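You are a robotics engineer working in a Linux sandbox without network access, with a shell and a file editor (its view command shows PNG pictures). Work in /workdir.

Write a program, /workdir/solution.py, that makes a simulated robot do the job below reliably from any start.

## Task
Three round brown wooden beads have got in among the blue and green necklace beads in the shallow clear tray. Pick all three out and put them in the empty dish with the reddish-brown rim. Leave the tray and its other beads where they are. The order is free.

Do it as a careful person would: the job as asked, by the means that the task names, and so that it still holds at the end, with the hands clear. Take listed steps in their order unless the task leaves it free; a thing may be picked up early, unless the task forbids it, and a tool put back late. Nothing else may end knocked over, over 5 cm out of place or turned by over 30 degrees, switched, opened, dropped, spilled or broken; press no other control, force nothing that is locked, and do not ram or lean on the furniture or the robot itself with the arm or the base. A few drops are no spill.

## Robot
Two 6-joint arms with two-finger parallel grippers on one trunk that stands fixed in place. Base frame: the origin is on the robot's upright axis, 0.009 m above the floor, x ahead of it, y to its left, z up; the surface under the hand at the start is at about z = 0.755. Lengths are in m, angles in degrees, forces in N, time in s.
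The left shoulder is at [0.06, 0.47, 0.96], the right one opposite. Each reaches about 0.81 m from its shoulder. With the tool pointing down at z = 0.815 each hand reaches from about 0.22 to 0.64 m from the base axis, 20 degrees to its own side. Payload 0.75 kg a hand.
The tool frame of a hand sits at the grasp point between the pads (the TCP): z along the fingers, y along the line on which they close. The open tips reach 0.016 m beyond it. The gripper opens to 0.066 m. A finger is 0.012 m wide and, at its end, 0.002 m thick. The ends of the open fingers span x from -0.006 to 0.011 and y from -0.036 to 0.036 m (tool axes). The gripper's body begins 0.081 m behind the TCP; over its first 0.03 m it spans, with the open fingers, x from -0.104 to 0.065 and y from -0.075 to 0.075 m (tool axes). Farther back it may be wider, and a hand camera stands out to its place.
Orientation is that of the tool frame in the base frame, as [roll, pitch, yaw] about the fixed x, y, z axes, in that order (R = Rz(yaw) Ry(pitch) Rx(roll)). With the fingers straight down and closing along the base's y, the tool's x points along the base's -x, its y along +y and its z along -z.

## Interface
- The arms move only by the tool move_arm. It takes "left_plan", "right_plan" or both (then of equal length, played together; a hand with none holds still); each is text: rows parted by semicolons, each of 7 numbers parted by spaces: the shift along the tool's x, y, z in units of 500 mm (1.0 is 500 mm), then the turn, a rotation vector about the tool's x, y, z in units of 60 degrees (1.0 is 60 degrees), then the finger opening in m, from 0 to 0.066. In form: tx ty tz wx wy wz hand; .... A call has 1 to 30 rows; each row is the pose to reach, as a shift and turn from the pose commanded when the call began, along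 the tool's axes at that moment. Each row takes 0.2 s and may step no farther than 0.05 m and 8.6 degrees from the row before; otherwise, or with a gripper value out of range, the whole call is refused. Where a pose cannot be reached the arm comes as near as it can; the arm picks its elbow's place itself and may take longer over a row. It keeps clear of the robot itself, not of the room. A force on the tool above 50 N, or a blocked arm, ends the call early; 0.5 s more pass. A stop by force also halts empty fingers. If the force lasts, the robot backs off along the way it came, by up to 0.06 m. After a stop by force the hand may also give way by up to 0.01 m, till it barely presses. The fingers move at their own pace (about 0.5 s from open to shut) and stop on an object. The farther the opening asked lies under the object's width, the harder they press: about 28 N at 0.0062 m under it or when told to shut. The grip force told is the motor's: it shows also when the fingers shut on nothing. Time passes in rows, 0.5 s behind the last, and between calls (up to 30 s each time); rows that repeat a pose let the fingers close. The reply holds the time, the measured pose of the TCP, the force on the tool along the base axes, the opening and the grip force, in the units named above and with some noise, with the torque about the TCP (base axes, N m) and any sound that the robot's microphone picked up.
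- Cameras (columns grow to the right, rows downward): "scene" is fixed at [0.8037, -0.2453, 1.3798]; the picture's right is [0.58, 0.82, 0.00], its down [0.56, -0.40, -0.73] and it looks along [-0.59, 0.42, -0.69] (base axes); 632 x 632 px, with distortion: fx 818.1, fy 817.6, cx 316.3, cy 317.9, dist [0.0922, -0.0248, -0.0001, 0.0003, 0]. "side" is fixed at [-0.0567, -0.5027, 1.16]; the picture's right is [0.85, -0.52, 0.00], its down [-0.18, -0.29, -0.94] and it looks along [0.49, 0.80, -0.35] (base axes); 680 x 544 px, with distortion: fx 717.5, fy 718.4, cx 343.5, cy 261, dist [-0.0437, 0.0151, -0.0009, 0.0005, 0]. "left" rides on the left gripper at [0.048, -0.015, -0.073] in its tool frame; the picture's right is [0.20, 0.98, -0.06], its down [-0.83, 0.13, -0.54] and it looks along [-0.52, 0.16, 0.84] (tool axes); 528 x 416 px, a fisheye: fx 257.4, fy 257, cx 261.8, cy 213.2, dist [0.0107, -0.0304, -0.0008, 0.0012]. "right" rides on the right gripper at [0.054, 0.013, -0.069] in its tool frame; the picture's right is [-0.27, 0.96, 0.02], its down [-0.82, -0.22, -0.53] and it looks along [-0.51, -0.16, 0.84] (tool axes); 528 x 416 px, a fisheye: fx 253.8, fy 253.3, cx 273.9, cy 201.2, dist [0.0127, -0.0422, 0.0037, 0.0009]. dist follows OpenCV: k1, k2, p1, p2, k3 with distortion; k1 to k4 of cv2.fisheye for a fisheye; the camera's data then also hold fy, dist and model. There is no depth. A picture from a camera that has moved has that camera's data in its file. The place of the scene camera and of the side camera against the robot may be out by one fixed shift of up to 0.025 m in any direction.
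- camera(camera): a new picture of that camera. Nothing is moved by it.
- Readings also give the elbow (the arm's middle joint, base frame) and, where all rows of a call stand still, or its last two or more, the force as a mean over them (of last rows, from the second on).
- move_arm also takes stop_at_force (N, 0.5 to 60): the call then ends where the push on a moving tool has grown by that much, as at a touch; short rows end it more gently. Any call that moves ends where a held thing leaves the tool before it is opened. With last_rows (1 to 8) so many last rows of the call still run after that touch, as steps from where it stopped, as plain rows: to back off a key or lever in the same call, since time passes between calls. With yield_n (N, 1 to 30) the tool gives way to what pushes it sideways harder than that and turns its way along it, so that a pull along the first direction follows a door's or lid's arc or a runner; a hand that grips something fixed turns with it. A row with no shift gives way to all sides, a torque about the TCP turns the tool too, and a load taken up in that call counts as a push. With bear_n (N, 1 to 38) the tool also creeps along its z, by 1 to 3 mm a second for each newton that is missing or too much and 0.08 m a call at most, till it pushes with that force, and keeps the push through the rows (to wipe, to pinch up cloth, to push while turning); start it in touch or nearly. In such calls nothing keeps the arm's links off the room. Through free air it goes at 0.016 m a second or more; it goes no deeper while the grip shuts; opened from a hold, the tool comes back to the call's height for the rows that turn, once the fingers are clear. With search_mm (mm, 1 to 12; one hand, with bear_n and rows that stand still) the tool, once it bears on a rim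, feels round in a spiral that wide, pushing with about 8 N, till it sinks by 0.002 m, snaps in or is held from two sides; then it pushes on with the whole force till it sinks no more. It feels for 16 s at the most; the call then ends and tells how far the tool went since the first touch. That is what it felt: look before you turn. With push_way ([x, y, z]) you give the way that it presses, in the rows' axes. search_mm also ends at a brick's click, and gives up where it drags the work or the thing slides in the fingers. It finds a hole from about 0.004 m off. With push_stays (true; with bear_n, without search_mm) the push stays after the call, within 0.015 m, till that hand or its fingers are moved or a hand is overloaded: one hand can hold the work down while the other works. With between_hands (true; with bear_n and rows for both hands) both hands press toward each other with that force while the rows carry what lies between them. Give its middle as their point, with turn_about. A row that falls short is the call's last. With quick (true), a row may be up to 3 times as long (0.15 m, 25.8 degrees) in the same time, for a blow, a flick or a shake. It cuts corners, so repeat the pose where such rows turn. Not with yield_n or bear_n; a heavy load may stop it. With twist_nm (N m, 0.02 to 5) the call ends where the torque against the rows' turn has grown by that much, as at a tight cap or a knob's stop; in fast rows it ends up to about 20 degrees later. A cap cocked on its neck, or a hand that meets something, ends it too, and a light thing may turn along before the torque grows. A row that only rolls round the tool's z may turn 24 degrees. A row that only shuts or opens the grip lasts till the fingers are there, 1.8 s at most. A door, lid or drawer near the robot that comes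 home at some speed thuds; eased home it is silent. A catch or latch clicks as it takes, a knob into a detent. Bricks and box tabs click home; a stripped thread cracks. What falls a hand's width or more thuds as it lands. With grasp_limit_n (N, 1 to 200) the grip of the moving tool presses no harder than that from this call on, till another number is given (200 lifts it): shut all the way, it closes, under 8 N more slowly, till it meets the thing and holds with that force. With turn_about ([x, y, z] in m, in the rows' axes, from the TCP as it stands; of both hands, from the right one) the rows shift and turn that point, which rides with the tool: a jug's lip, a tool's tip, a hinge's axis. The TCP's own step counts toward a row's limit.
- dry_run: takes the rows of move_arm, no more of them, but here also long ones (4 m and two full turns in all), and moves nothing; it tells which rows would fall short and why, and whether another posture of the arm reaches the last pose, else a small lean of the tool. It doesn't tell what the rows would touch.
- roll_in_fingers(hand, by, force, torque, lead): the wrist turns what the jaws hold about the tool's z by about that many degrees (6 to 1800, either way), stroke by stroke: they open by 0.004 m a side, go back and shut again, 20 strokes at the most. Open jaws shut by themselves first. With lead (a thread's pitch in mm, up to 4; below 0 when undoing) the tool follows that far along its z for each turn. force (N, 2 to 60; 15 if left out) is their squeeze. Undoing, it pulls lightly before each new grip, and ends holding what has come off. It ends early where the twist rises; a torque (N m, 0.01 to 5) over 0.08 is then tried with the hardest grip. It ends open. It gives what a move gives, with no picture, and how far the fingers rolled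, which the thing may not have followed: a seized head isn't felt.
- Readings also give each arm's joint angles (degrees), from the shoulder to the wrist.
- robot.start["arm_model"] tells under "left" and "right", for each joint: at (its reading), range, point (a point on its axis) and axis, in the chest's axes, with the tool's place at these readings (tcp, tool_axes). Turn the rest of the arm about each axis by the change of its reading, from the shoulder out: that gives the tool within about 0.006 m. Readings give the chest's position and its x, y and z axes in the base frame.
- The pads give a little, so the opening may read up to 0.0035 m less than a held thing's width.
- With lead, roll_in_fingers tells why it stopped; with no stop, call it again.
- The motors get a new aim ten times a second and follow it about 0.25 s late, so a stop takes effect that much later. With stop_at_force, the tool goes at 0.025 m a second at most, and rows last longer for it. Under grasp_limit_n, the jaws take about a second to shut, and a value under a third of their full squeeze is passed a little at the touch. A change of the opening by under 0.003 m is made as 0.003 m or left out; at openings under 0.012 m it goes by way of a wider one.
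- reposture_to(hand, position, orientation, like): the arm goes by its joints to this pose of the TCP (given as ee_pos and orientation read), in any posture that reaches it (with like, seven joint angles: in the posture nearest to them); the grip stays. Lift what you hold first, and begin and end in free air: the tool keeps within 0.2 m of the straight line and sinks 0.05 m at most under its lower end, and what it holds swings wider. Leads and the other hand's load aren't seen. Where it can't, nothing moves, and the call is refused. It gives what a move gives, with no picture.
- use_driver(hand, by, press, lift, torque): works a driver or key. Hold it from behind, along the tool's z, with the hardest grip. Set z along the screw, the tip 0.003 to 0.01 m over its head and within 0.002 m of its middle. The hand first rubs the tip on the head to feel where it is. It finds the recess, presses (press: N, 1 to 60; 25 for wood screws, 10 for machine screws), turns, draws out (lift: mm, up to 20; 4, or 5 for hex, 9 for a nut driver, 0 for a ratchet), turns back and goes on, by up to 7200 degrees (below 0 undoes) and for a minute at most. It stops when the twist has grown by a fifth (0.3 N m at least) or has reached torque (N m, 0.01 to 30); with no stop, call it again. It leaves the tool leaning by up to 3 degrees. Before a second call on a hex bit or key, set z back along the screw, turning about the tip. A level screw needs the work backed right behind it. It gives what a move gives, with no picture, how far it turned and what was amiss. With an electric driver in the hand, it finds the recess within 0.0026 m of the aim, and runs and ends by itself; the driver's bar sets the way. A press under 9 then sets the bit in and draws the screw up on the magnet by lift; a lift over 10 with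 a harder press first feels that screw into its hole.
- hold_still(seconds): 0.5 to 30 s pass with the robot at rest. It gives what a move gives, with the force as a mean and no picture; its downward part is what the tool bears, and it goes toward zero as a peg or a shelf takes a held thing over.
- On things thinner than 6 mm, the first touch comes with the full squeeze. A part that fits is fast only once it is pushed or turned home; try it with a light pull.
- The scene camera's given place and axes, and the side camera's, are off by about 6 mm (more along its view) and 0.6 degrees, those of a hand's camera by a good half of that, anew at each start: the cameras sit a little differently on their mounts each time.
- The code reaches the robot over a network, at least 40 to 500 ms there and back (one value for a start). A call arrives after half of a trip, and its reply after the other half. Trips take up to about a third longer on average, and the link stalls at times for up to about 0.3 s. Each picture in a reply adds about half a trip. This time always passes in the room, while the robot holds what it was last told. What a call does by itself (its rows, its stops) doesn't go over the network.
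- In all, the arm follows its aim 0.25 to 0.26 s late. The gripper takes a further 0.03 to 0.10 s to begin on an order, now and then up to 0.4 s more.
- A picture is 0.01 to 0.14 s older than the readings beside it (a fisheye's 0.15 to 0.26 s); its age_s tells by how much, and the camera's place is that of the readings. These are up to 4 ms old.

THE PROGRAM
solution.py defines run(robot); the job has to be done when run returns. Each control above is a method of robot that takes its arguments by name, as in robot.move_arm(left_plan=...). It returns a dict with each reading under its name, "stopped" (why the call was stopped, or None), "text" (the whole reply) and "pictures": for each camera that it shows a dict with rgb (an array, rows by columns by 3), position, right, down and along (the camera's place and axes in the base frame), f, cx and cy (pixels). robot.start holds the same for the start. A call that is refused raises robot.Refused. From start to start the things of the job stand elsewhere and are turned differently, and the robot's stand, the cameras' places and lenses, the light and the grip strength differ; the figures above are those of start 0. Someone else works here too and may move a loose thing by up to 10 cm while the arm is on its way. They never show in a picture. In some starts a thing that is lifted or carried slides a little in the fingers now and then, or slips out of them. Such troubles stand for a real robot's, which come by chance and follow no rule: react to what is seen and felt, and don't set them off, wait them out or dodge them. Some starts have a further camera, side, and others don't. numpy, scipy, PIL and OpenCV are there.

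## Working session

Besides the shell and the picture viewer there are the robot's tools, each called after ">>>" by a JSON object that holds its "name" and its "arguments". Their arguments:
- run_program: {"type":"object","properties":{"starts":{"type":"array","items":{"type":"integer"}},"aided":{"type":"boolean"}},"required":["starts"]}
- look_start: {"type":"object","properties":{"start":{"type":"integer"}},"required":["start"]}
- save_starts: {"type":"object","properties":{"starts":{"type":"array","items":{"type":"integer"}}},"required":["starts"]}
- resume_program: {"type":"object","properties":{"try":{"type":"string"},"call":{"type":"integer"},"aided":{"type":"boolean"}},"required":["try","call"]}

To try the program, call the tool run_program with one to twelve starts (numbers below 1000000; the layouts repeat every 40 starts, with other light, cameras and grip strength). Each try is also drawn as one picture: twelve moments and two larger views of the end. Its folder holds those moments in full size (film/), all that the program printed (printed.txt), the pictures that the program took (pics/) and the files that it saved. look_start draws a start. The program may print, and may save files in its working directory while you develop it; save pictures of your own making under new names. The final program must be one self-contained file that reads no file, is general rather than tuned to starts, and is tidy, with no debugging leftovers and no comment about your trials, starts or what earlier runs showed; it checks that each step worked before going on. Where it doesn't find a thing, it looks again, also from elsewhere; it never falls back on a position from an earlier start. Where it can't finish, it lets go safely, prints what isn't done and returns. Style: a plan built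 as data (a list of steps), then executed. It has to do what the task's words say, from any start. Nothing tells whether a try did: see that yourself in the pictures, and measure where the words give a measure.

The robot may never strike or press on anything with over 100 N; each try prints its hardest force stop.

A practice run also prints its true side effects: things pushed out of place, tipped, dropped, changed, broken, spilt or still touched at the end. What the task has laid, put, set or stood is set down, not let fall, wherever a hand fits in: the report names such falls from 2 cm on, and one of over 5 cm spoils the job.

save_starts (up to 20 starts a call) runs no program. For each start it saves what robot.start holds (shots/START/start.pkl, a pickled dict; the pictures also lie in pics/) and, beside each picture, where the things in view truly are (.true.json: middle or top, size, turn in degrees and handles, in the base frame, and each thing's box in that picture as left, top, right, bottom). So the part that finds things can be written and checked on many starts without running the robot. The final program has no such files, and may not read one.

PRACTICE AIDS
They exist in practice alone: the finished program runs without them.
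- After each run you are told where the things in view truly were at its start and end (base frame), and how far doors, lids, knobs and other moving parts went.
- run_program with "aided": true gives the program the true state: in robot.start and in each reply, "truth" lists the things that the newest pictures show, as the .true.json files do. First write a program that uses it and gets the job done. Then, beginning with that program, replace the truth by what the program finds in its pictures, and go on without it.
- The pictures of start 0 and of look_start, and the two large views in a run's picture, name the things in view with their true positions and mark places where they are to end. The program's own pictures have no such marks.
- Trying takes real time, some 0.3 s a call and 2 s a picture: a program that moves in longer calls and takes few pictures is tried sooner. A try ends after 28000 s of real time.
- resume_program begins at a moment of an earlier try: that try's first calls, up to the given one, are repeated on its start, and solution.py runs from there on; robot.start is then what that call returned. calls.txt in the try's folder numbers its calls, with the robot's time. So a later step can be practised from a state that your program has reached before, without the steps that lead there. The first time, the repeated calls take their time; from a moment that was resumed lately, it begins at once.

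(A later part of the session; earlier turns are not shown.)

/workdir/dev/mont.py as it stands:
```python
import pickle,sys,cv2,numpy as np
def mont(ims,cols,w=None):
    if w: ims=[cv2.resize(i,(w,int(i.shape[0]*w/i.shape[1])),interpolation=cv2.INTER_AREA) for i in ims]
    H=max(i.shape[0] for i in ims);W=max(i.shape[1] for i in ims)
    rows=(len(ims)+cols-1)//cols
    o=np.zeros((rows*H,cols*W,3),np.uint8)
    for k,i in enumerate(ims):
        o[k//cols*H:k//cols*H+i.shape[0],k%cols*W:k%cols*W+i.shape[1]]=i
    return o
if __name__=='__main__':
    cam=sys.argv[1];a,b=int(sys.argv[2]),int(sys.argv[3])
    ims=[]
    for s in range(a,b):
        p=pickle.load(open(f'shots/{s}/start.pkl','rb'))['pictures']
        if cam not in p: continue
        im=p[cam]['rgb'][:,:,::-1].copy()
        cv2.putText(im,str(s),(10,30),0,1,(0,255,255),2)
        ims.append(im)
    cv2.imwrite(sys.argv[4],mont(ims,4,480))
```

```bash
cd /workdir; ls runs/003_start0 runs/003_start0/pics | head -40; grep -v '^cam left real' runs/003_start0/printed.txt | cut -c1-220; head -8 runs/003_start0/calls.txt | cut -c1-200
```

```text
runs/003_start0:
calls.txt
film
film.png
log.pkl
pics
printed.txt
solution.py

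runs/003_start0/pics:
000_left.json
000_left.png
000_right.json
000_right.png
000_scene.json
000_scene.png
000_side.json
000_side.png
001_left.json
001_left.png
003_left.json
003_left.png
005_left.json
005_left.png
008_left.json
008_left.png
010_left.json
010_left.png
012_left.json
012_left.png
014_left.json
014_left.png
017_left.json
017_left.png
019_left.json
019_left.png
020_scene.json
020_scene.png
021_side.json
021_side.png
[[0.518 0.074 0.765]
 [0.531 0.112 0.765]
 [0.562 0.098 0.765]]
taken
t 2.8 real 2.0 cmd [0.531 0.112 0.915] err [-4.3  9.   4.5] [ 0.2  0.2 -0.1] F [-1.9, 1.6, 2.7] gap 0.0659 None []
time_s: 2.8
left_ee_pos: [0.5267, 0.121, 0.9195]
left_orientation: [179.8, -0.2, 179.9]
left_contact_force: [-1.9, 1.6, 2.7]
left_ft_torque: [0.22, 0.35, -0.07]
left_finger_gap: 0.0659
left_grasp_force: 0.1
left_joint angles: [36.8, 61.5, 0.0, 15.4, 0.0, 103.5, 36.6]
left_elbow: [0.2938, 0.2952, 1.051]
left hand out of reach, approached as far as the arm can: row 8 (row 8: the arm is stretched; short by 0.009 m and 0.0 degrees)
right_ee_pos: [0.2799, -0.0774, 1.0605]
right_orientation: [-179.5, -0.2, -180.0]
right_contact_force: [5.7, 9.2, 6.1]
right_ft_torque: [-0.25, 0.25, 0.01]
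right_finger_gap: 0.0659
right_grasp_force: 0.1
right_joint angles: [60.8, 19.0, 0.0, 64.2, -0.1, 97.4, 60.7]
right_elbow: [0.135, -0.3361, 1.2241]
left joints allow a turn about the tool's z of: [210.0, -130.0]
chest position: [0.0, 0.0, 0.9601]
chest axes: [[1.0, 0.0, 0.0], [0.0, 1.0, 0.0], [0.0, 0.0, 1.0]]
t 4.4 real 1.0 cmd [0.531 0.112 0.915] err [-3.8  8.5  3.3] [ 0.2  0.2 -0.1] F [-11.2, 7.8, -0.3] gap 0.0451 None []
t 5.8 real 0.9 cmd [0.531 0.112 0.915] err [-4.4  8.9 -0.8] [ 0.5  0.6 -0.1] F [6.4, -3.7, 2.4] gap 0.0281 None []
t 7.4 real 0.9 cmd [0.531 0.112 0.915] err [-4.6  9.1 -1.4] [ 0.5  0.7 -0.1] F [6.3, -3.7, 3.8] gap 0.0159 None []
t 9.1 real 1.0 cmd [0.531 0.112 0.915] err [-4.6  9.1 -1.6] [ 0.5  0.7 -0.1] F [5.9, -4.2, 2.2] gap 0.0 None []
t 10.7 real 1.0 cmd [0.531 0.112 0.865] err [ -8.6  12.3 -17.3] [ 1.6  2.  -0.1] F [20.9, -16.0, -0.8] gap 0.0656 None []
t 12.2 real 1.2 cmd [0.531 0.112 0.835] err [-5.7  9.6  0.2] [ 0.6  0.7 -0.2] F [12.4, -8.7, 4.1] gap 0.0397 None []
t 14.3 real 1.3 cmd [0.531 0.112 0.815] err [-4.2  7.   8.3] [ 0.1 -0.  -0.3] F [5.4, -3.3, 5.8] gap 0.0275 None []
cam scene real 0.9 
cam side real 0.8 
t 16.6 real 0.9 cmd [0.533 0.112 0.815] err [-6.9  7.4  3.3] [ 0.4  0.4 -0.3] F [-23.7, 17.9, 0.7] gap 0.0275 None []
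t 18.0 real 0.8 cmd [0.535 0.112 0.815] err [-7.2  6.4  2.8] [ 0.3  0.2 -0.3] F [-26.1, 19.9, 0.2] gap 0.0275 None []
t 19.5 real 0.9 cmd [0.537 0.112 0.815] err [-7.2  6.8  2.4] [ 0.3  0.3 -0.1] F [-26.7, 19.8, 1.1] gap 0.0275 None []
t 20.9 real 0.8 cmd [0.539 0.112 0.815] err [-7.3  6.7  3.3] [ 0.3  0.3 -0.1] F [-26.8, 20.5, 0.8] gap 0.0275 None []
t 22.3 real 0.8 cmd [0.537 0.112 0.815] err [-5.3  6.9  3.3] [ 0.3  0.3 -0.1] F [-9.4, 7.5, 0.1] gap 0.0275 None []
t 23.8 real 0.8 cmd [0.535 0.112 0.815] err [-6.7  9.5 -3.7] [ 0.8  0.9 -0.1] F [16.7, -11.6, 0.7] gap 0.0275 None []
t 25.1 real 0.8 cmd [0.533 0.112 0.815] err [-7.5  9.9 -9.4] [ 1.   1.3 -0.2] F [20.9, -14.6, -0.7] gap 0.0275 None []
t 26.6 real 0.9 cmd [0.531 0.112 0.815] err [ -8.8  11.3 -15.1] [ 1.4  1.7 -0.2] F [25.5, -18.3, -2.9] gap 0.0275 None []
t 28.1 real 0.8 cmd [0.529 0.112 0.815] err [ -9.4  12.8 -19.8] [ 1.7  2.1 -0.2] F [29.5, -22.6, -5.5] gap 0.0275 None []
t 29.5 real 0.9 cmd [0.527 0.112 0.815] err [ -9.8  12.1 -19.1] [ 1.7  2.1 -0.2] F [28.6, -20.3, -6.2] gap 0.0275 None []
t 31.1 real 0.9 cmd [0.529 0.112 0.815] err [-11.3  11.9 -18.3] [ 1.6  2.  -0.2] F [-5.5, 3.9, -6.7] gap 0.0275 None []
t 32.5 real 0.8 cmd [0.531 0.112 0.815] err [-10.7   9.8 -12.5] [ 1.2  1.5 -0.3] F [-12.7, 8.5, -4.5] gap 0.0275 None []
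t 34.0 real 0.8 cmd [0.531 0.114 0.815] err [-10.    9.3 -13. ] [ 1.3  1.6 -0.1] F [22.9, -18.0, -2.2] gap 0.0275 None []
t 35.4 real 0.8 cmd [0.531 0.116 0.815] err [-10.6   8.7 -15.8] [ 1.4  1.8 -0.1] F [24.2, -19.5, -3.9] gap 0.0275 None []
t 36.8 real 0.8 cmd [0.531 0.118 0.815] err [-11.5   9.7 -20.1] [ 1.7  2.1 -0.1] F [28.1, -22.1, -5.1] gap 0.0275 None []
t 38.1 real 0.8 cmd [0.531 0.12  0.815] err [-11.6   9.8 -20.3] [ 1.7  2.1 -0.1] F [27.7, -21.4, -5.3] gap 0.0275 None []
t 39.5 real 0.9 cmd [0.531 0.118 0.815] err [-11.5  11.8 -20.3] [ 1.7  2.1 -0.1] F [-4.7, 4.3, -7.8] gap 0.0275 None []
t 41.0 real 0.8 cmd [0.531 0.116 0.815] err [ -8.7  11.8 -14.3] [ 1.3  1.6 -0.1] F [-9.4, 7.9, -5.5] gap 0.0275 None []
t 42.4 real 0.8 cmd [0.531 0.114 0.815] err [ -9.1  11.9 -13.3] [ 1.2  1.5 -0.2] F [-10.7, 9.2, -5.1] gap 0.0275 None []
t 43.9 real 0.9 cmd [0.531 0.112 0.815] err [-8.9 10.5 -9.1] [ 1.   1.2 -0.2] F [-14.8, 11.3, -2.4] gap 0.0275 None []
t 45.4 real 0.9 cmd [0.531 0.11  0.815] err [-9.  10.4 -6.6] [ 0.9  1.  -0.2] F [-17.0, 13.1, -2.1] gap 0.0275 None []
t 46.8 real 0.8 cmd [0.531 0.108 0.815] err [-7.3 10.3 -2.5] [ 0.6  0.7 -0.3] F [-21.6, 16.3, -0.3] gap 0.0275 None []
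t 48.3 real 0.8 cmd [0.531 0.11  0.815] err [-7.4  8.1 -1.8] [ 0.6  0.7 -0.3] F [11.0, -8.6, 1.2] gap 0.0275 None []
t 49.6 real 0.8 cmd [0.531 0.112 0.815] err [-7.7  6.4 -2.2] [ 0.6  0.7 -0.3] F [12.9, -10.4, 2.0] gap 0.0275 None []
t 51.2 real 0.9 cmd [0.531 0.112 0.817] err [-7.7  7.3 -4.9] [ 0.7  0.8 -0.2] F [14.5, -12.1, 0.4] gap 0.0275 None []
t 52.6 real 0.8 cmd [0.531 0.112 0.819] err [-7.7  7.3 -6.9] [ 0.7  0.9 -0.2] F [-0.9, 0.7, -1.7] gap 0.0275 None []
t 54.0 real 0.9 cmd [0.531 0.112 0.821] err [-8.5  7.8 -8.8] [ 0.9  1.  -0.2] F [-5.0, 3.5, -3.1] gap 0.0275 None []
t 55.4 real 0.8 cmd [0.531 0.112 0.823] err [ -9.4   8.2 -10.9] [ 1.   1.3 -0.2] F [-8.9, 6.6, -4.3] gap 0.0275 None []
t 56.8 real 0.8 cmd [0.531 0.112 0.821] err [-9.4  8.3 -8.9] [ 1.1  1.3 -0.2] F [-5.3, 3.6, -1.4] gap 0.0275 None []
t 58.3 real 0.9 cmd [0.531 0.112 0.819] err [-9.3  8.2 -6.9] [ 1.   1.2 -0.2] F [0.4, -1.6, -0.1] gap 0.0275 None []
t 59.6 real 0.8 cmd [0.531 0.112 0.817] err [-8.5  7.7 -5. ] [ 0.9  1.  -0.2] F [6.1, -5.6, 0.9] gap 0.0275 None []
t 61.0 real 0.8 cmd [0.531 0.112 0.815] err [-8.2  7.7 -4.4] [ 0.8  0.9 -0.2] F [15.0, -10.9, 1.1] gap 0.0275 None []
t 62.4 real 0.8 cmd [0.531 0.112 0.813] err [-8.   7.5 -2.7] [ 0.7  0.8 -0.2] F [14.0, -10.9, 2.3] gap 0.0275 None []
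t 63.8 real 0.8 cmd [0.531 0.112 0.811] err [-7.5  6.9 -0.5] [ 0.6  0.6 -0.2] F [11.7, -7.7, 2.8] gap 0.0275 None []
t 65.2 real 0.8 cmd [0.531 0.112 0.813] err [-7.6  6.9 -2.5] [ 0.6  0.6 -0.2] F [11.7, -8.5, 1.3] gap 0.0275 None []
t 66.6 real 0.8 cmd [0.531 0.112 0.815] err [-7.6  6.9 -4.5] [ 0.6  0.7 -0.2] F [9.7, -8.7, 1.0] gap 0.0275 None []
t 68.8 real 1.3 cmd [0.531 0.112 0.815] err [-7.6  7.  -4.6] [ 0.6  0.7 -0.7] F [11.9, -8.9, -0.9] gap 0.0275 None []
t 71.0 real 1.4 cmd [0.531 0.112 0.815] err [-8.9  8.7 -8.5] [ 0.8  1.  -0.6] F [16.5, -13.8, 0.2] gap 0.0275 None []
t 73.1 real 1.5 cmd [0.531 0.112 0.815] err [-9.   8.5 -7.7] [ 0.8  1.  -0.5] F [5.0, -3.9, -1.1] gap 0.0275 None []
t 78.3 real 3.5 cmd [0.531 0.112 0.815] err [-9.3  9.2 -8.4] [0.9 1.1 0.3] F [5.3, -2.5, -2.3] gap 0.0275 None []
1 0.2 s camera
2 2.8 s move_arm
3 3.1 s camera
4 4.4 s move_arm
5 4.7 s camera
6 5.8 s move_arm
7 6.0 s camera
8 7.4 s move_arm
```

```bash
cd /workdir; python3 - <<'E'
import pickle,cv2,sys,numpy as np
sys.path.insert(0,'dev')
from mont import mont
L=pickle.load(open('runs/003_start0/log.pkl','rb'))
ims=[list(r['pictures'].values())[0]['rgb'][:,:,::-1] for k,c,r in L if k=='cam']
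print([ (k,list(r.keys())) for k,c,r in L[1:3]])
cv2.imwrite('dev/a.png',mont([cv2.resize(i,None,fx=1.2,fy=1.2) for i in ims[1:9]+ims[-1:]],3))
cv2.imwrite('dev/b.png',mont([cv2.resize(i,None,fx=1.4,fy=1.4) for i in ims[9:11]],2))
E
```

```text
[('cam', ['stopped', 'text', 'taken', 'truth', 'pictures']), ('move', ['stopped', 'text', 'time_s', 'left_ee_pos', 'left_orientation', 'left_contact_force', 'left_ft_torque', 'left_finger_gap', 'left_grasp_force', 'left_joint angles', 'left_elbow', 'left hand out of reach, approached as far as the arm can', 'right_ee_pos', 'right_orientation', 'right_contact_force', 'right_ft_torque', 'right_finger_gap', 'right_grasp_force', 'right_joint angles', 'right_elbow', "left joints allow a turn about the tool's z of", 'chest position', 'chest axes', 'truth', 'pictures'])]
```

View /workdir/dev/a.png

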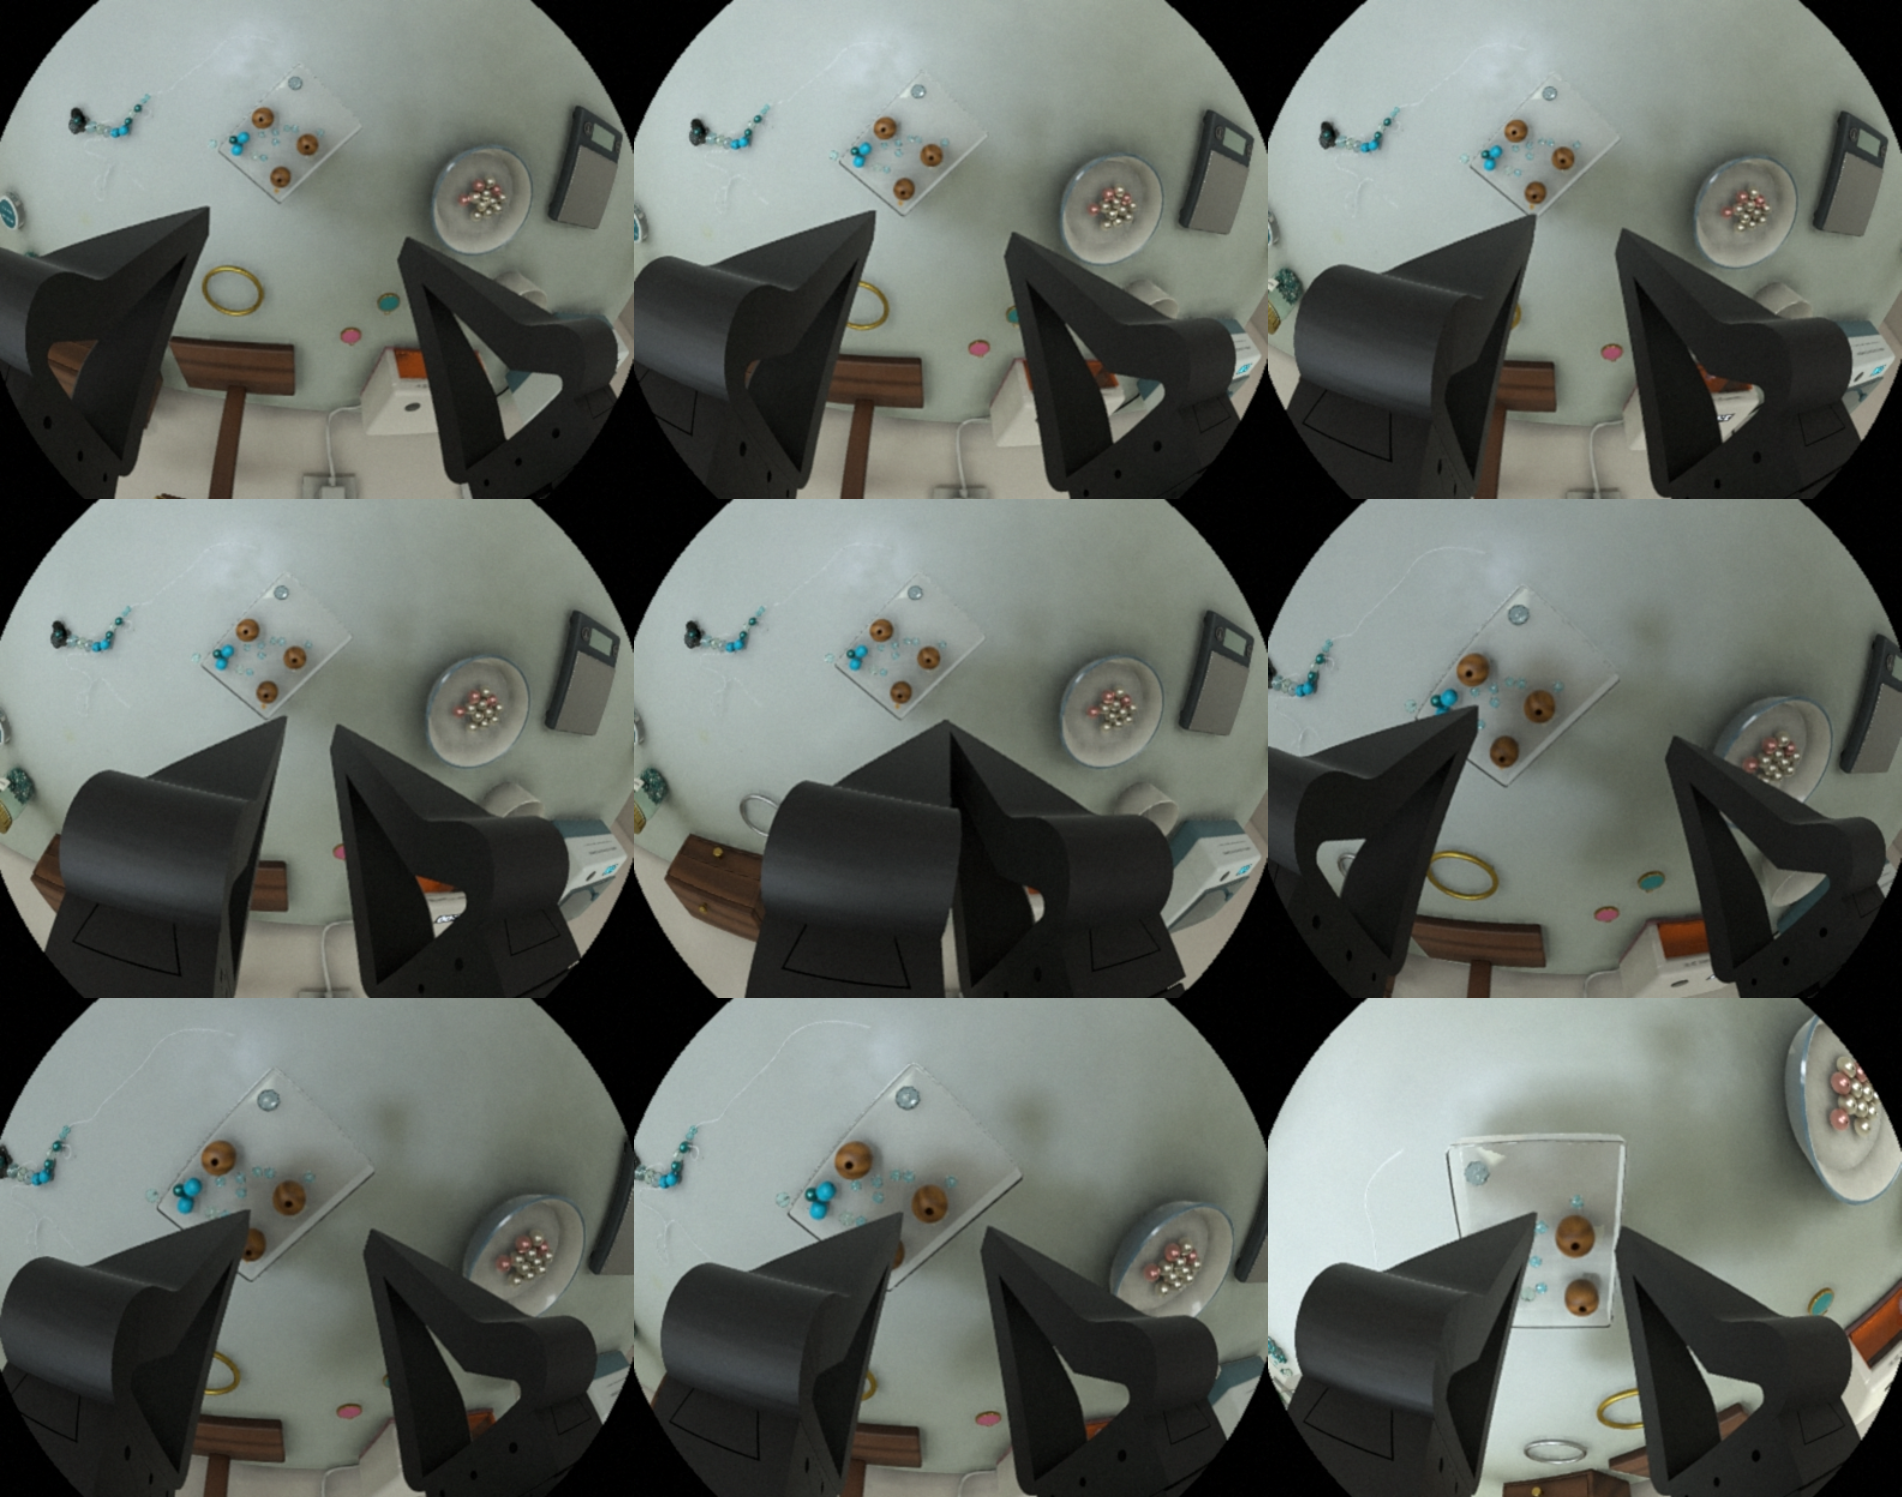

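View /workdir/dev/b.png

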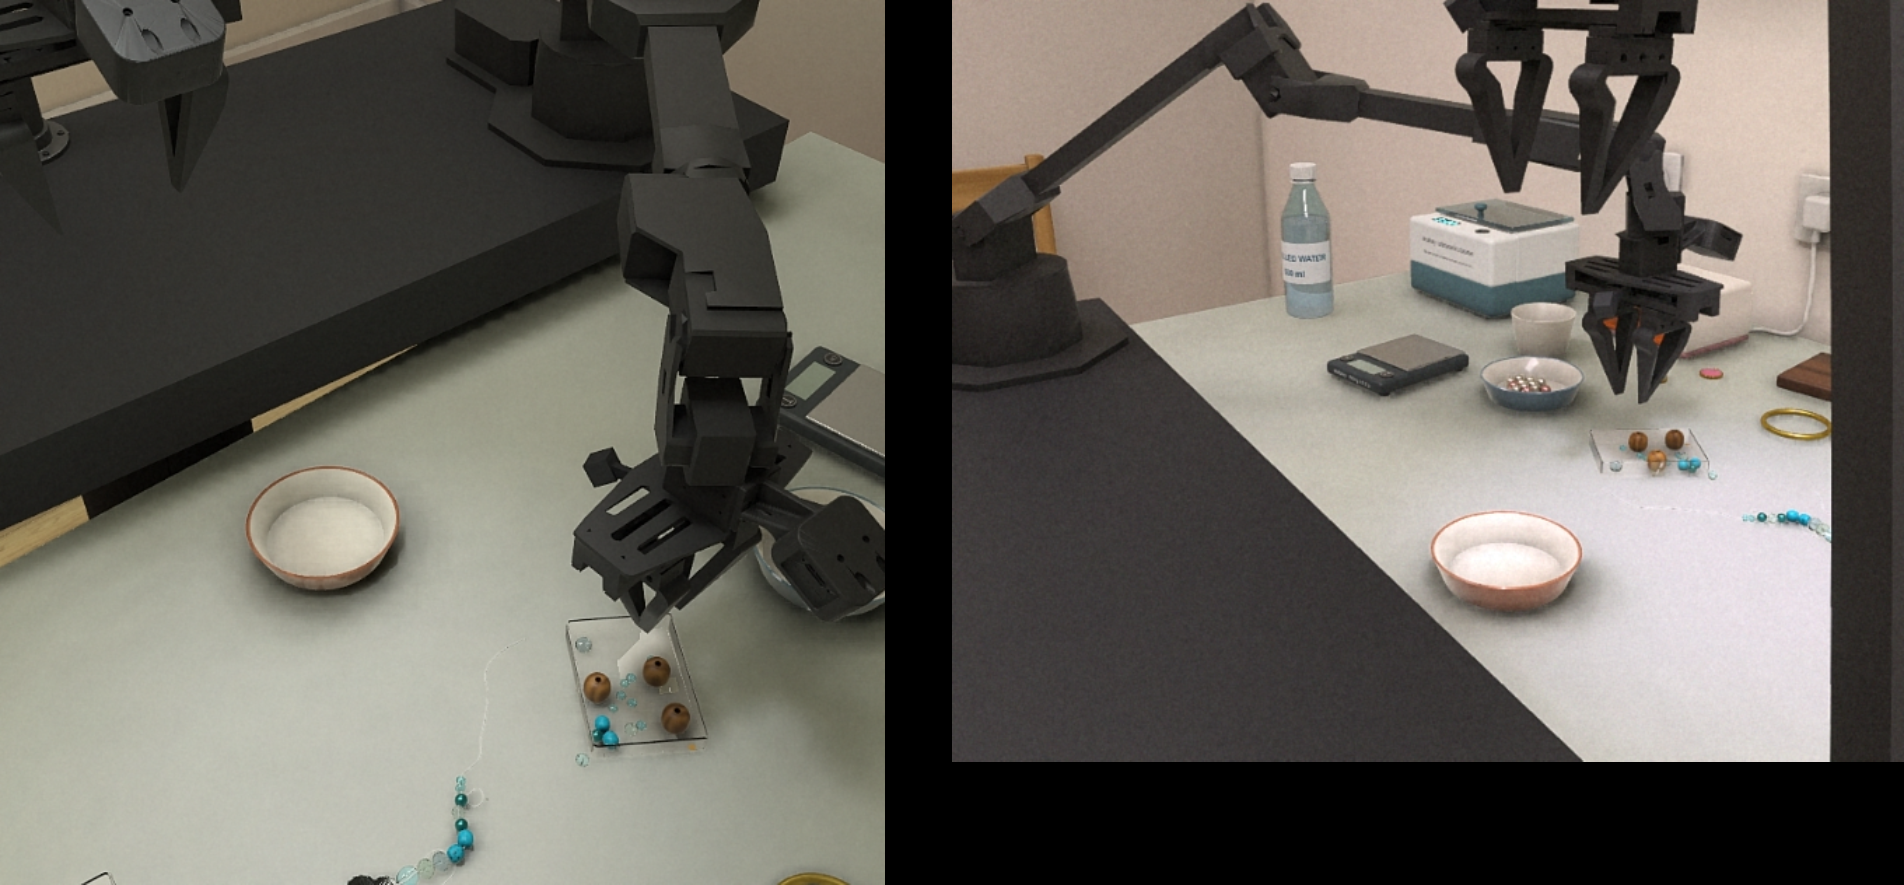

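```bash
cd /workdir; cat > dev/kin.py <<'E'
import numpy as np, cv2
from scipy.spatial.transform import Rotation as Ro
def rot(v): return cv2.Rodrigues(np.asarray(v,float))[0]
def rotvec(R): return Ro.from_matrix(R).as_rotvec()
J=[0,1,3,4,5,6]
class Kin:
    def __init__(s,start,h):
        m=start['arm_model'][h]
        s.q0=np.radians(np.array(m['at'])[J]); s.lim=np.radians(np.array(m['range'])[J])
        c=np.array(start['chest position'])
        s.pt=np.array(m['point'])[J]+c; a=np.array(m['axis'])[J]; s.ax=a/np.linalg.norm(a,axis=1)[:,None]
        s.p0=np.array(m['tcp'])+c
        u,_,v=np.linalg.svd(np.array(m['tool_axes']).T); s.R0=u@v
    def fk(s,q,jac=False):
        R=np.eye(3);t=np.zeros(3);A=[];P=[]
        for i in range(6):
            A.append(R@s.ax[i]);P.append(R@s.pt[i]+t)
            Ri=rot(s.ax[i]*(q[i]-s.q0[i])); t=t+R@(s.pt[i]-Ri@s.pt[i]); R=R@Ri
        p=R@s.p0+t
        if jac:
            A=np.array(A);return p,R@s.R0,np.vstack([np.cross(A,p-np.array(P)).T,A.T])
        return p,R@s.R0
    def ik(s,p,R,q,n=30):
        q=np.array(q,float)
        for _ in range(n):
            P,Q,Jm=s.fk(q,True); e=np.r_[p-P,rotvec(R@Q.T)]
            if np.abs(e).max()<1e-7:break
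            d=np.linalg.solve(Jm.T@Jm+1e-6*np.eye(6),Jm.T@e); q+=d/max(1,np.abs(d).max()/.3)
        return q
E
python3 - <<'E'
import pickle,sys,numpy as np
sys.path.insert(0,'/workdir/dev')
from kin import *
np.set_printoptions(precision=2,suppress=True,linewidth=200)
L=pickle.load(open('/workdir/runs/003_start0/log.pkl','rb'))
K=Kin(L[0][2],'left')
for k,c,r in L[1:]:
    if k!='move':continue
    q=np.radians(np.array(r['left_joint angles'])[J]); p,R=K.fk(q)
    Rr=Ro.from_euler('xyz',r['left_orientation'],degrees=True).as_matrix()
    qc=K.ik(c[0],c[1],q)
    print(np.degrees(q),'fkerr',(p-r['left_ee_pos'])*1000,'cmd-q',np.degrees(qc-q),r.get('left hand out of reach, approached as far as the arm can',''))
E
```

```text
[ 36.8  61.5  15.4   0.  103.5  36.6] fkerr [ 0.12 -0.09 -0.27] cmd-q [ 0.44  2.44 -3.8   0.03  0.99  0.59] row 8 (row 8: the arm is stretched; short by 0.009 m and 0.0 degrees)
[ 36.8  61.7  15.2   0.  103.5  36.6] fkerr [-0.13  0.22 -0.09] cmd-q [ 0.44  2.65 -4.42  0.03  1.4   0.59] 
[ 36.8  61.7  16.    0.  103.2  36.6] fkerr [-0.19  0.32 -0.06] cmd-q [ 0.44  2.01 -3.92  0.03  1.05  0.59] 
[ 36.8  61.7  16.1   0.  103.1  36.6] fkerr [0.1  0.05 0.03] cmd-q [ 0.44  1.97 -3.94  0.03  1.1   0.59] 
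[ 36.8  61.7  16.1   0.  103.1  36.6] fkerr [0.1  0.05 0.23] cmd-q [ 0.44  1.97 -3.94  0.03  1.1   0.59] 
[36.8 58.5 35.   0.  89.1 36.6] fkerr [-0.04 -0.05  0.56] cmd-q [ 0.44  2.95 -9.04  0.03  3.52  0.59] 
[36.9 58.3 37.9  0.  84.8 36.6] fkerr [-0.34 -0.56 -0.2 ] cmd-q [ 0.34  3.23 -6.36  0.03  2.16  0.59] 
[37.  58.6 39.5 -0.1 81.9 36.7] fkerr [-0.   -0.18  0.29] cmd-q [ 0.24  3.75 -5.75  0.13  2.04  0.48] 
[37.  59.2 39.4  0.  82.  36.7] fkerr [-0.62 -0.02 -0.3 ] cmd-q [ 0.12  3.95 -7.24  0.03  2.73  0.37] 
[37.  59.9 38.   0.  82.5 36.7] fkerr [-0.36 -0.5   0.29] cmd-q [ 0.01  4.12 -7.57  0.03  3.08  0.25] 
[36.8 60.5 36.9  0.  83.  36.7] fkerr [-0.03 -0.09  0.25] cmd-q [ 0.09  4.47 -8.37  0.03  3.53  0.14] 
[36.7 61.1 35.5  0.  83.8 36.5] fkerr [-0.12 -0.06  0.47] cmd-q [ 0.08  4.94 -9.1   0.03  3.79  0.22] 
[36.7 61.1 35.6  0.  83.8 36.5] fkerr [-0.45 -0.02 -0.05] cmd-q [ 0.19  3.87 -7.07  0.03  2.73  0.34] 
[36.7 60.9 37.3  0.  83.  36.5] fkerr [-0.08 -0.36  0.21] cmd-q [ 0.31  3.12 -6.87  0.03  2.58  0.45] 
[36.8 60.8 38.5  0.  82.3 36.5] fkerr [ 0.16 -0.11  0.76] cmd-q [ 0.32  2.35 -6.34  0.03  2.43  0.57] 
[36.9 60.7 39.9 -0.1 81.6 36.6] fkerr [0.31 0.01 0.33] cmd-q [ 0.34  1.65 -6.15  0.13  2.34  0.58] 
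[37.  60.6 41.1 -0.1 81.1 36.7] fkerr [-0.38 -0.27 -0.02] cmd-q [ 0.36  1.   -5.87  0.13  2.1   0.6 ] 
[37.1 59.9 42.3 -0.1 80.5 36.8] fkerr [0.31 0.46 0.24] cmd-q [ 0.37  0.99 -5.67  0.13  2.01  0.62] 
[37.1 60.  42.1 -0.1 80.5 36.8] fkerr [ 0.31  0.28 -0.57] cmd-q [ 0.26  1.6  -6.87  0.13  2.7   0.5 ] 
[37.1 60.  40.8 -0.1 81.2 36.8] fkerr [0.46 0.31 0.22] cmd-q [ 0.14  2.35 -7.05  0.13  2.74  0.38] 
[37.  60.  41.   0.  81.2 36.8] fkerr [-0.56 -0.12 -0.28] cmd-q [ 0.08  1.78 -6.12  0.03  2.17  0.23] 
[36.9 59.9 41.6  0.  80.8 36.7] fkerr [-0.18 -0.1   0.47] cmd-q [ 0.03  1.33 -5.63  0.03  2.04  0.17] 
[36.7 59.9 42.6  0.  80.2 36.5] fkerr [-0.07 -0.01 -0.29] cmd-q [ 0.07  0.81 -5.6   0.03  2.13  0.22] 
[36.5 59.4 43.5  0.  79.8 36.4] fkerr [0.15 0.29 0.38] cmd-q [ 0.12  0.81 -5.51  0.03  2.04  0.16] 
[36.5 59.4 43.5  0.  79.8 36.4] fkerr [0.05 0.29 0.38] cmd-q [ 0.27  1.31 -6.5   0.03  2.53  0.32] 
[36.5 59.5 42.2  0.  80.4 36.4] fkerr [ 0.15  0.15 -0.07] cmd-q [ 0.43  1.73 -6.23  0.03  2.44  0.47] 
[36.7 59.5 42.  -0.1 80.5 36.4] fkerr [ 0.01  0.37 -0.05] cmd-q [ 0.38  2.28 -7.12  0.13  2.87  0.63] 
[37.  59.6 41.  -0.1 81.1 36.7] fkerr [-0.3   0.08 -0.16] cmd-q [ 0.24  2.75 -7.25  0.13  2.84  0.48] 
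[37.1 59.6 40.5 -0.1 81.3 36.8] fkerr [ 0.4   0.46 -0.12] cmd-q [ 0.29  3.35 -7.95  0.13  3.23  0.54] 
[37.2 59.6 39.5 -0.1 81.8 36.9] fkerr [0.18 0.18 0.91] cmd-q [ 0.35  4.   -8.23  0.13  3.36  0.59] 
[37.2 59.6 39.5 -0.1 81.8 36.9] fkerr [0.28 0.38 0.21] cmd-q [ 0.19  3.35 -6.95  0.13  2.73  0.44] 
[37.2 59.6 39.6 -0.1 81.8 36.9] fkerr [0.23 0.34 0.1 ] cmd-q [ 0.04  2.75 -5.85  0.13  2.14  0.28] 
[37.2 59.6 39.8 -0.1 81.8 36.9] fkerr [-0.46 -0.04 -0.22] cmd-q [ 0.04  2.65 -6.23  0.13  2.42  0.28] 
[37.2 59.6 39.7 -0.1 81.8 36.9] fkerr [-0.11 -0.3   0.29] cmd-q [ 0.04  2.55 -6.32  0.13  2.71  0.28] 
[37.2 59.6 39.7 -0.1 82.1 36.9] fkerr [-0.15 -0.17  0.21] cmd-q [ 0.04  2.46 -6.52  0.13  2.7   0.28] 
[37.2 59.6 39.7 -0.1 82.4 36.9] fkerr [-0.08  0.06  0.34] cmd-q [ 0.04  2.37 -6.73  0.13  2.69  0.28] 
[37.2 59.6 39.7 -0.1 82.4 36.9] fkerr [-0.08 -0.04  0.34] cmd-q [ 0.04  2.46 -6.52  0.13  2.4   0.28] 
[37.2 59.6 39.7 -0.1 82.3 36.9] fkerr [ 0.1  -0.15  0.33] cmd-q [ 0.04  2.55 -6.32  0.13  2.21  0.28] 
[37.2 59.6 39.8 -0.1 82.  36.9] fkerr [-0.21 -0.02 -0.1 ] cmd-q [ 0.04  2.65 -6.23  0.13  2.22  0.28] 
[37.2 59.5 40.1 -0.1 81.6 36.9] fkerr [-0.24 -0.23  0.75] cmd-q [ 0.04  2.85 -6.35  0.13  2.34  0.28] 
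[37.2 59.5 40.1 -0.1 81.4 36.9] fkerr [ 0.12 -0.45  1.04] cmd-q [ 0.04  2.96 -6.18  0.13  2.26  0.28] 
[37.2 59.5 40.1 -0.1 81.2 36.9] fkerr [ 0.17 -0.27  0.83] cmd-q [ 0.04  3.07 -6.01  0.13  2.18  0.28] 
[37.2 59.5 40.2 -0.1 81.2 36.9] fkerr [-0.07 -0.01  0.32] cmd-q [ 0.04  2.96 -6.28  0.13  2.46  0.28] 
[37.2 59.5 40.2 -0.1 81.2 36.9] fkerr [-0.07 -0.01  0.32] cmd-q [ 0.04  2.85 -6.45  0.13  2.74  0.28] 
[37.2 59.5 40.2 -0.1 81.2 66.5] fkerr [-0.08 -0.05  0.42] cmd-q [ 0.04  2.84 -6.43  0.14  2.71  0.68] 
[37.1 59.5 41.  -0.1 80.8 96.5] fkerr [0.09 0.39 0.22] cmd-q [ 0.14  2.83 -7.21  0.15  3.07  0.68] 
[ 37.1  59.5  40.8  -0.1  80.9 126.6] fkerr [0.56 0.29 0.44] cmd-q [ 0.14  2.82 -6.99  0.14  2.94  0.58] 
[37.1 59.5 40.9 -0.1 81.  -7.6] fkerr [ 0.3  -0.14  0.64] cmd-q [ 0.14  2.86 -7.17  0.1   2.95 -0.21] 
```

```bash
cd /workdir; ls . dev runs; cat > dev/id_body.py <<'E'
import pickle
def run(robot):
    log=[('start',None,robot.start)]
    h='left'
    K=Kin(robot.start,h)
    DOWN=np.diag([-1.,1,-1])
    r=robot.start
    cmd=[np.array(r[h+'_ee_pos']),DOWN.copy()]
    def send(poses,g,qc,tag):
        rows=[' '.join('%.6f'%v for v in [*(cmd[1].T@(p-cmd[0])/.5),*(np.degrees(rotvec(cmd[1].T@R))/60),g]) for p,R in poses]
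        r=robot.move_arm(**{h+'_plan':';'.join(rows)})
        cmd[:]=poses[-1]; log.append((tag,np.array(qc),r)); return r
    def jmove(q0,q1,n,tag,hold=0):
        return send([K.fk(q0+(q1-q0)*min(1,k/n)) for k in range(1,n+1+hold)],.066,q1,tag)
    def look(c=h):
        r=robot.camera(camera=c); log.append(('cam',None,r))
    b=np.array([t['centre'] for t in robot.start['truth'] if t['name']=='wooden bead'])
    B=b.mean(0); az=np.arctan2(B[1]-.47,B[0]-.06)
    R=rot([0,0,az])@rot([0,-np.radians(25),0])@DOWN
    q=K.ik(B-R[:,2]*.09,R,K.q0)
    jmove(K.q0,q,14,'go'); look()
    for k in range(3):
        r=robot.hold_still(seconds=1.0); log.append(('still',q,r))
    look()
    unit=np.radians([.15,.3,.4,.3,.3,.3])
    for s in [1]*8+[-1]*14+[1]*12+[-6,6,-6,12,-12]:
        q1=q+unit*s*np.array([1,1,-1,1,1,1]); jmove(q,q1,1,'step'); q=q1
        if abs(s)>1:
            r=robot.hold_still(seconds=1.0); log.append(('still',q,r))
        look()
    pickle.dump(log,open('log.pkl','wb'))
E
cat dev/kin.py dev/id_body.py > solution.py
```

```text
.:
dev
pics
runs
shots
solution.py
start0

dev:
a.png
b.png
kin.py
m_left.png
m_right.png
m_scene.png
m_scene2.png
m_scene3.png
m_side.png
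mont.py
trays.png
truth.py

runs:
003_start0
```

>>> {"name": "run_program", "arguments": {"starts": [0,5,31], "aided": true}}

```text
start 0: the program ran to its end; ended at 75 s after 89 calls; force stops 0; side effects: none; picture: runs/004_start0/film.png
truly, at the start (base frame, m): wooden bead middle [0.518, 0.074, 0.765], turned -47.0 degrees; sorting dish top [0.308, 0.003, 0.759], turned -135.0 degrees; wooden bead middle [0.531, 0.112, 0.765], turned -89.0 degrees; wooden bead middle [0.562, 0.098, 0.765], turned -57.0 degrees; bead tray middle [0.527, 0.096, 0.762], turned -30.0 degrees; tare key of the scale middle [0.409, 0.364, 0.773], slid to -0.0 (shut 0.0, open 0.001); large pearl bead middle [0.512, 0.275, 0.764], turned 78.0 degrees; large pearl bead middle [0.516, 0.286, 0.764], turned 4.0 degrees; large pearl bead middle [0.519, 0.266, 0.764], turned 41.0 degrees; large pearl bead middle [0.52, 0.296, 0.764], turned 115.0 degrees; large pearl bead middle [0.523, 0.276, 0.764], turned -60.0 degrees; large pearl bead middle [0.528, 0.287, 0.764], turned 41.0 degrees; large pearl bead middle [0.53, 0.267, 0.764], turned 152.0 degrees; pearl dish middle [0.529, 0.272, 0.767], turned -33.0 degrees; large pearl bead middle [0.532, 0.298, 0.764], turned -171.0 degrees; bead scale middle [0.446, 0.406, 0.765], turned -79.0 degrees
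truly, at the end (base frame, m): wooden bead middle [0.518, 0.074, 0.765], turned -47.0 degrees; sorting dish top [0.308, 0.003, 0.759], turned -135.0 degrees; wooden bead middle [0.531, 0.112, 0.765], turned -89.0 degrees; wooden bead middle [0.562, 0.098, 0.765], turned -57.0 degrees; bead tray middle [0.527, 0.096, 0.762], turned -30.0 degrees; small crystal bead middle [0.52, 0.119, 0.758], turned -30.0 degrees; faceted bead middle [0.486, 0.091, 0.76], turned -8.0 degrees; small crystal bead middle [0.522, 0.099, 0.758], turned 0.0 degrees; small crystal bead middle [0.523, 0.093, 0.758], turned -45.0 degrees; small crystal bead middle [0.528, 0.085, 0.758], turned -41.0 degrees; small crystal bead middle [0.536, 0.087, 0.758], turned -26.0 degrees; small crystal bead middle [0.532, 0.075, 0.758], turned -41.0 degrees; small crystal bead middle [0.551, 0.08, 0.758], turned 0.0 degrees; crystal bead middle [0.55, 0.073, 0.76], turned -34.0 degrees; speckled bead middle [0.538, 0.061, 0.761], turned -131.0 degrees; speckled bead middle [0.549, 0.058, 0.761], turned -100.0 degrees
truly, parts that move: tare key of the scale slides from 0 (shut) to 1 (open) mm: -0 at the start, -0 to -0 on the way, -0 at the end

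start 5: the program ran to its end; ended at 61 s after 89 calls; force stops 0; side effects: none; picture: runs/004_start5/film.png
truly, at the start (base frame, m): wooden bead middle [0.537, 0.077, 0.754], turned -47.0 degrees; sorting dish top [0.289, -0.149, 0.748], turned -99.0 degrees; wooden bead middle [0.518, 0.037, 0.754], turned 127.0 degrees; wooden bead middle [0.501, 0.054, 0.754], turned -148.0 degrees; bead tray middle [0.524, 0.054, 0.752], turned 144.0 degrees; sorting dish middle [0.289, -0.149, 0.757], turned -99.0 degrees; pearl bead middle [0.35, -0.244, 0.749], turned -14.0 degrees; beading line middle [0.521, -0.168, 0.747]; crystal bead middle [0.481, -0.272, 0.75], turned -49.0 degrees; speckled bead middle [0.48, -0.284, 0.751], turned 62.0 degrees; pearl bead middle [0.473, -0.292, 0.75], turned -39.0 degrees; pearl bead middle [0.487, -0.279, 0.75], turned -150.0 degrees; faceted bead middle [0.495, -0.271, 0.75], turned -12.0 degrees; small crystal bead middle [0.533, -0.072, 0.748], turned 41.0 degrees; small crystal bead middle [0.537, -0.076, 0.748], turned 66.0 degrees; pearl bead middle [0.481, -0.294, 0.75], turned 99.0 degrees
truly, at the end (base frame, m): wooden bead middle [0.537, 0.077, 0.754], turned -47.0 degrees; sorting dish top [0.289, -0.149, 0.748], turned -99.0 degrees; wooden bead middle [0.518, 0.037, 0.754], turned 127.0 degrees; wooden bead middle [0.501, 0.054, 0.754], turned -148.0 degrees; bead tray middle [0.524, 0.054, 0.752], turned 144.0 degrees; speckled bead middle [0.505, 0.098, 0.751], turned 74.0 degrees; crystal bead middle [0.502, 0.082, 0.75], turned 140.0 degrees; small crystal bead middle [0.5, 0.074, 0.748], turned 174.0 degrees; speckled bead middle [0.517, 0.093, 0.751], turned 44.0 degrees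; pearl bead middle [0.514, 0.102, 0.75], turned 135.0 degrees; small crystal bead middle [0.521, 0.077, 0.748], turned 133.0 degrees; crystal bead middle [0.508, 0.122, 0.749], turned -151.0 degrees; small crystal bead middle [0.516, 0.065, 0.748], turned 148.0 degrees; small crystal bead middle [0.524, 0.066, 0.748], turned 133.0 degrees; small crystal bead middle [0.529, 0.057, 0.748], turned 129.0 degrees; small crystal bead middle [0.529, 0.05, 0.748], turned 174.0 degrees

start 31: the program ran to its end; ended at 70 s after 89 calls; force stops 0; side effects: none; picture: runs/004_start31/film.png
truly, at the start (base frame, m): wooden bead middle [0.549, 0.117, 0.748], turned -153.0 degrees; sorting dish top [0.323, -0.117, 0.743], turned -113.0 degrees; wooden bead middle [0.589, 0.109, 0.748], turned 79.0 degrees; wooden bead middle [0.578, 0.089, 0.748], turned -78.0 degrees; bead tray middle [0.573, 0.11, 0.746], turned -113.0 degrees; sorting dish middle [0.323, -0.117, 0.751], turned -113.0 degrees; large pearl bead middle [0.442, 0.324, 0.748], turned -8.0 degrees; crystal bead middle [0.417, -0.218, 0.744], turned -43.0 degrees; large pearl bead middle [0.464, 0.316, 0.748], turned 140.0 degrees; faceted bead middle [0.429, -0.216, 0.745], turned -6.0 degrees; flower pendant middle [0.505, -0.077, 0.743], turned -92.0 degrees; small crystal bead middle [0.412, -0.223, 0.742], turned 31.0 degrees; pearl bead middle [0.423, -0.223, 0.744], turned -144.0 degrees; crystal bead middle [0.515, 0.082, 0.743], turned -48.0 degrees; speckled bead middle [0.417, -0.229, 0.745], turned 68.0 degrees; oval bead middle [0.512, -0.056, 0.744], turned -5.0 degrees
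truly, at the end (base frame, m): wooden bead middle [0.549, 0.117, 0.748], turned -153.0 degrees; sorting dish top [0.323, -0.117, 0.743], turned -113.0 degrees; wooden bead middle [0.589, 0.109, 0.748], turned 79.0 degrees; wooden bead middle [0.578, 0.089, 0.748], turned -78.0 degrees; bead tray middle [0.573, 0.11, 0.746], turned -113.0 degrees; speckled bead middle [0.539, 0.095, 0.745], turned 146.0 degrees; small crystal bead middle [0.552, 0.102, 0.742], turned -124.0 degrees; faceted bead middle [0.562, 0.151, 0.745], turned -91.0 degrees; small crystal bead middle [0.562, 0.108, 0.742], turned -124.0 degrees; pearl bead middle [0.531, 0.091, 0.744], turned -121.0 degrees; small crystal bead middle [0.569, 0.114, 0.742], turned -128.0 degrees; speckled bead middle [0.537, 0.084, 0.745], turned 177.0 degrees; small crystal bead middle [0.565, 0.1, 0.742], turned -109.0 degrees; small crystal bead middle [0.575, 0.116, 0.742], turned -83.0 degrees; crystal bead middle [0.552, 0.084, 0.744], turned -117.0 degrees; crystal bead middle [0.515, 0.082, 0.743], turned -48.0 degrees
```

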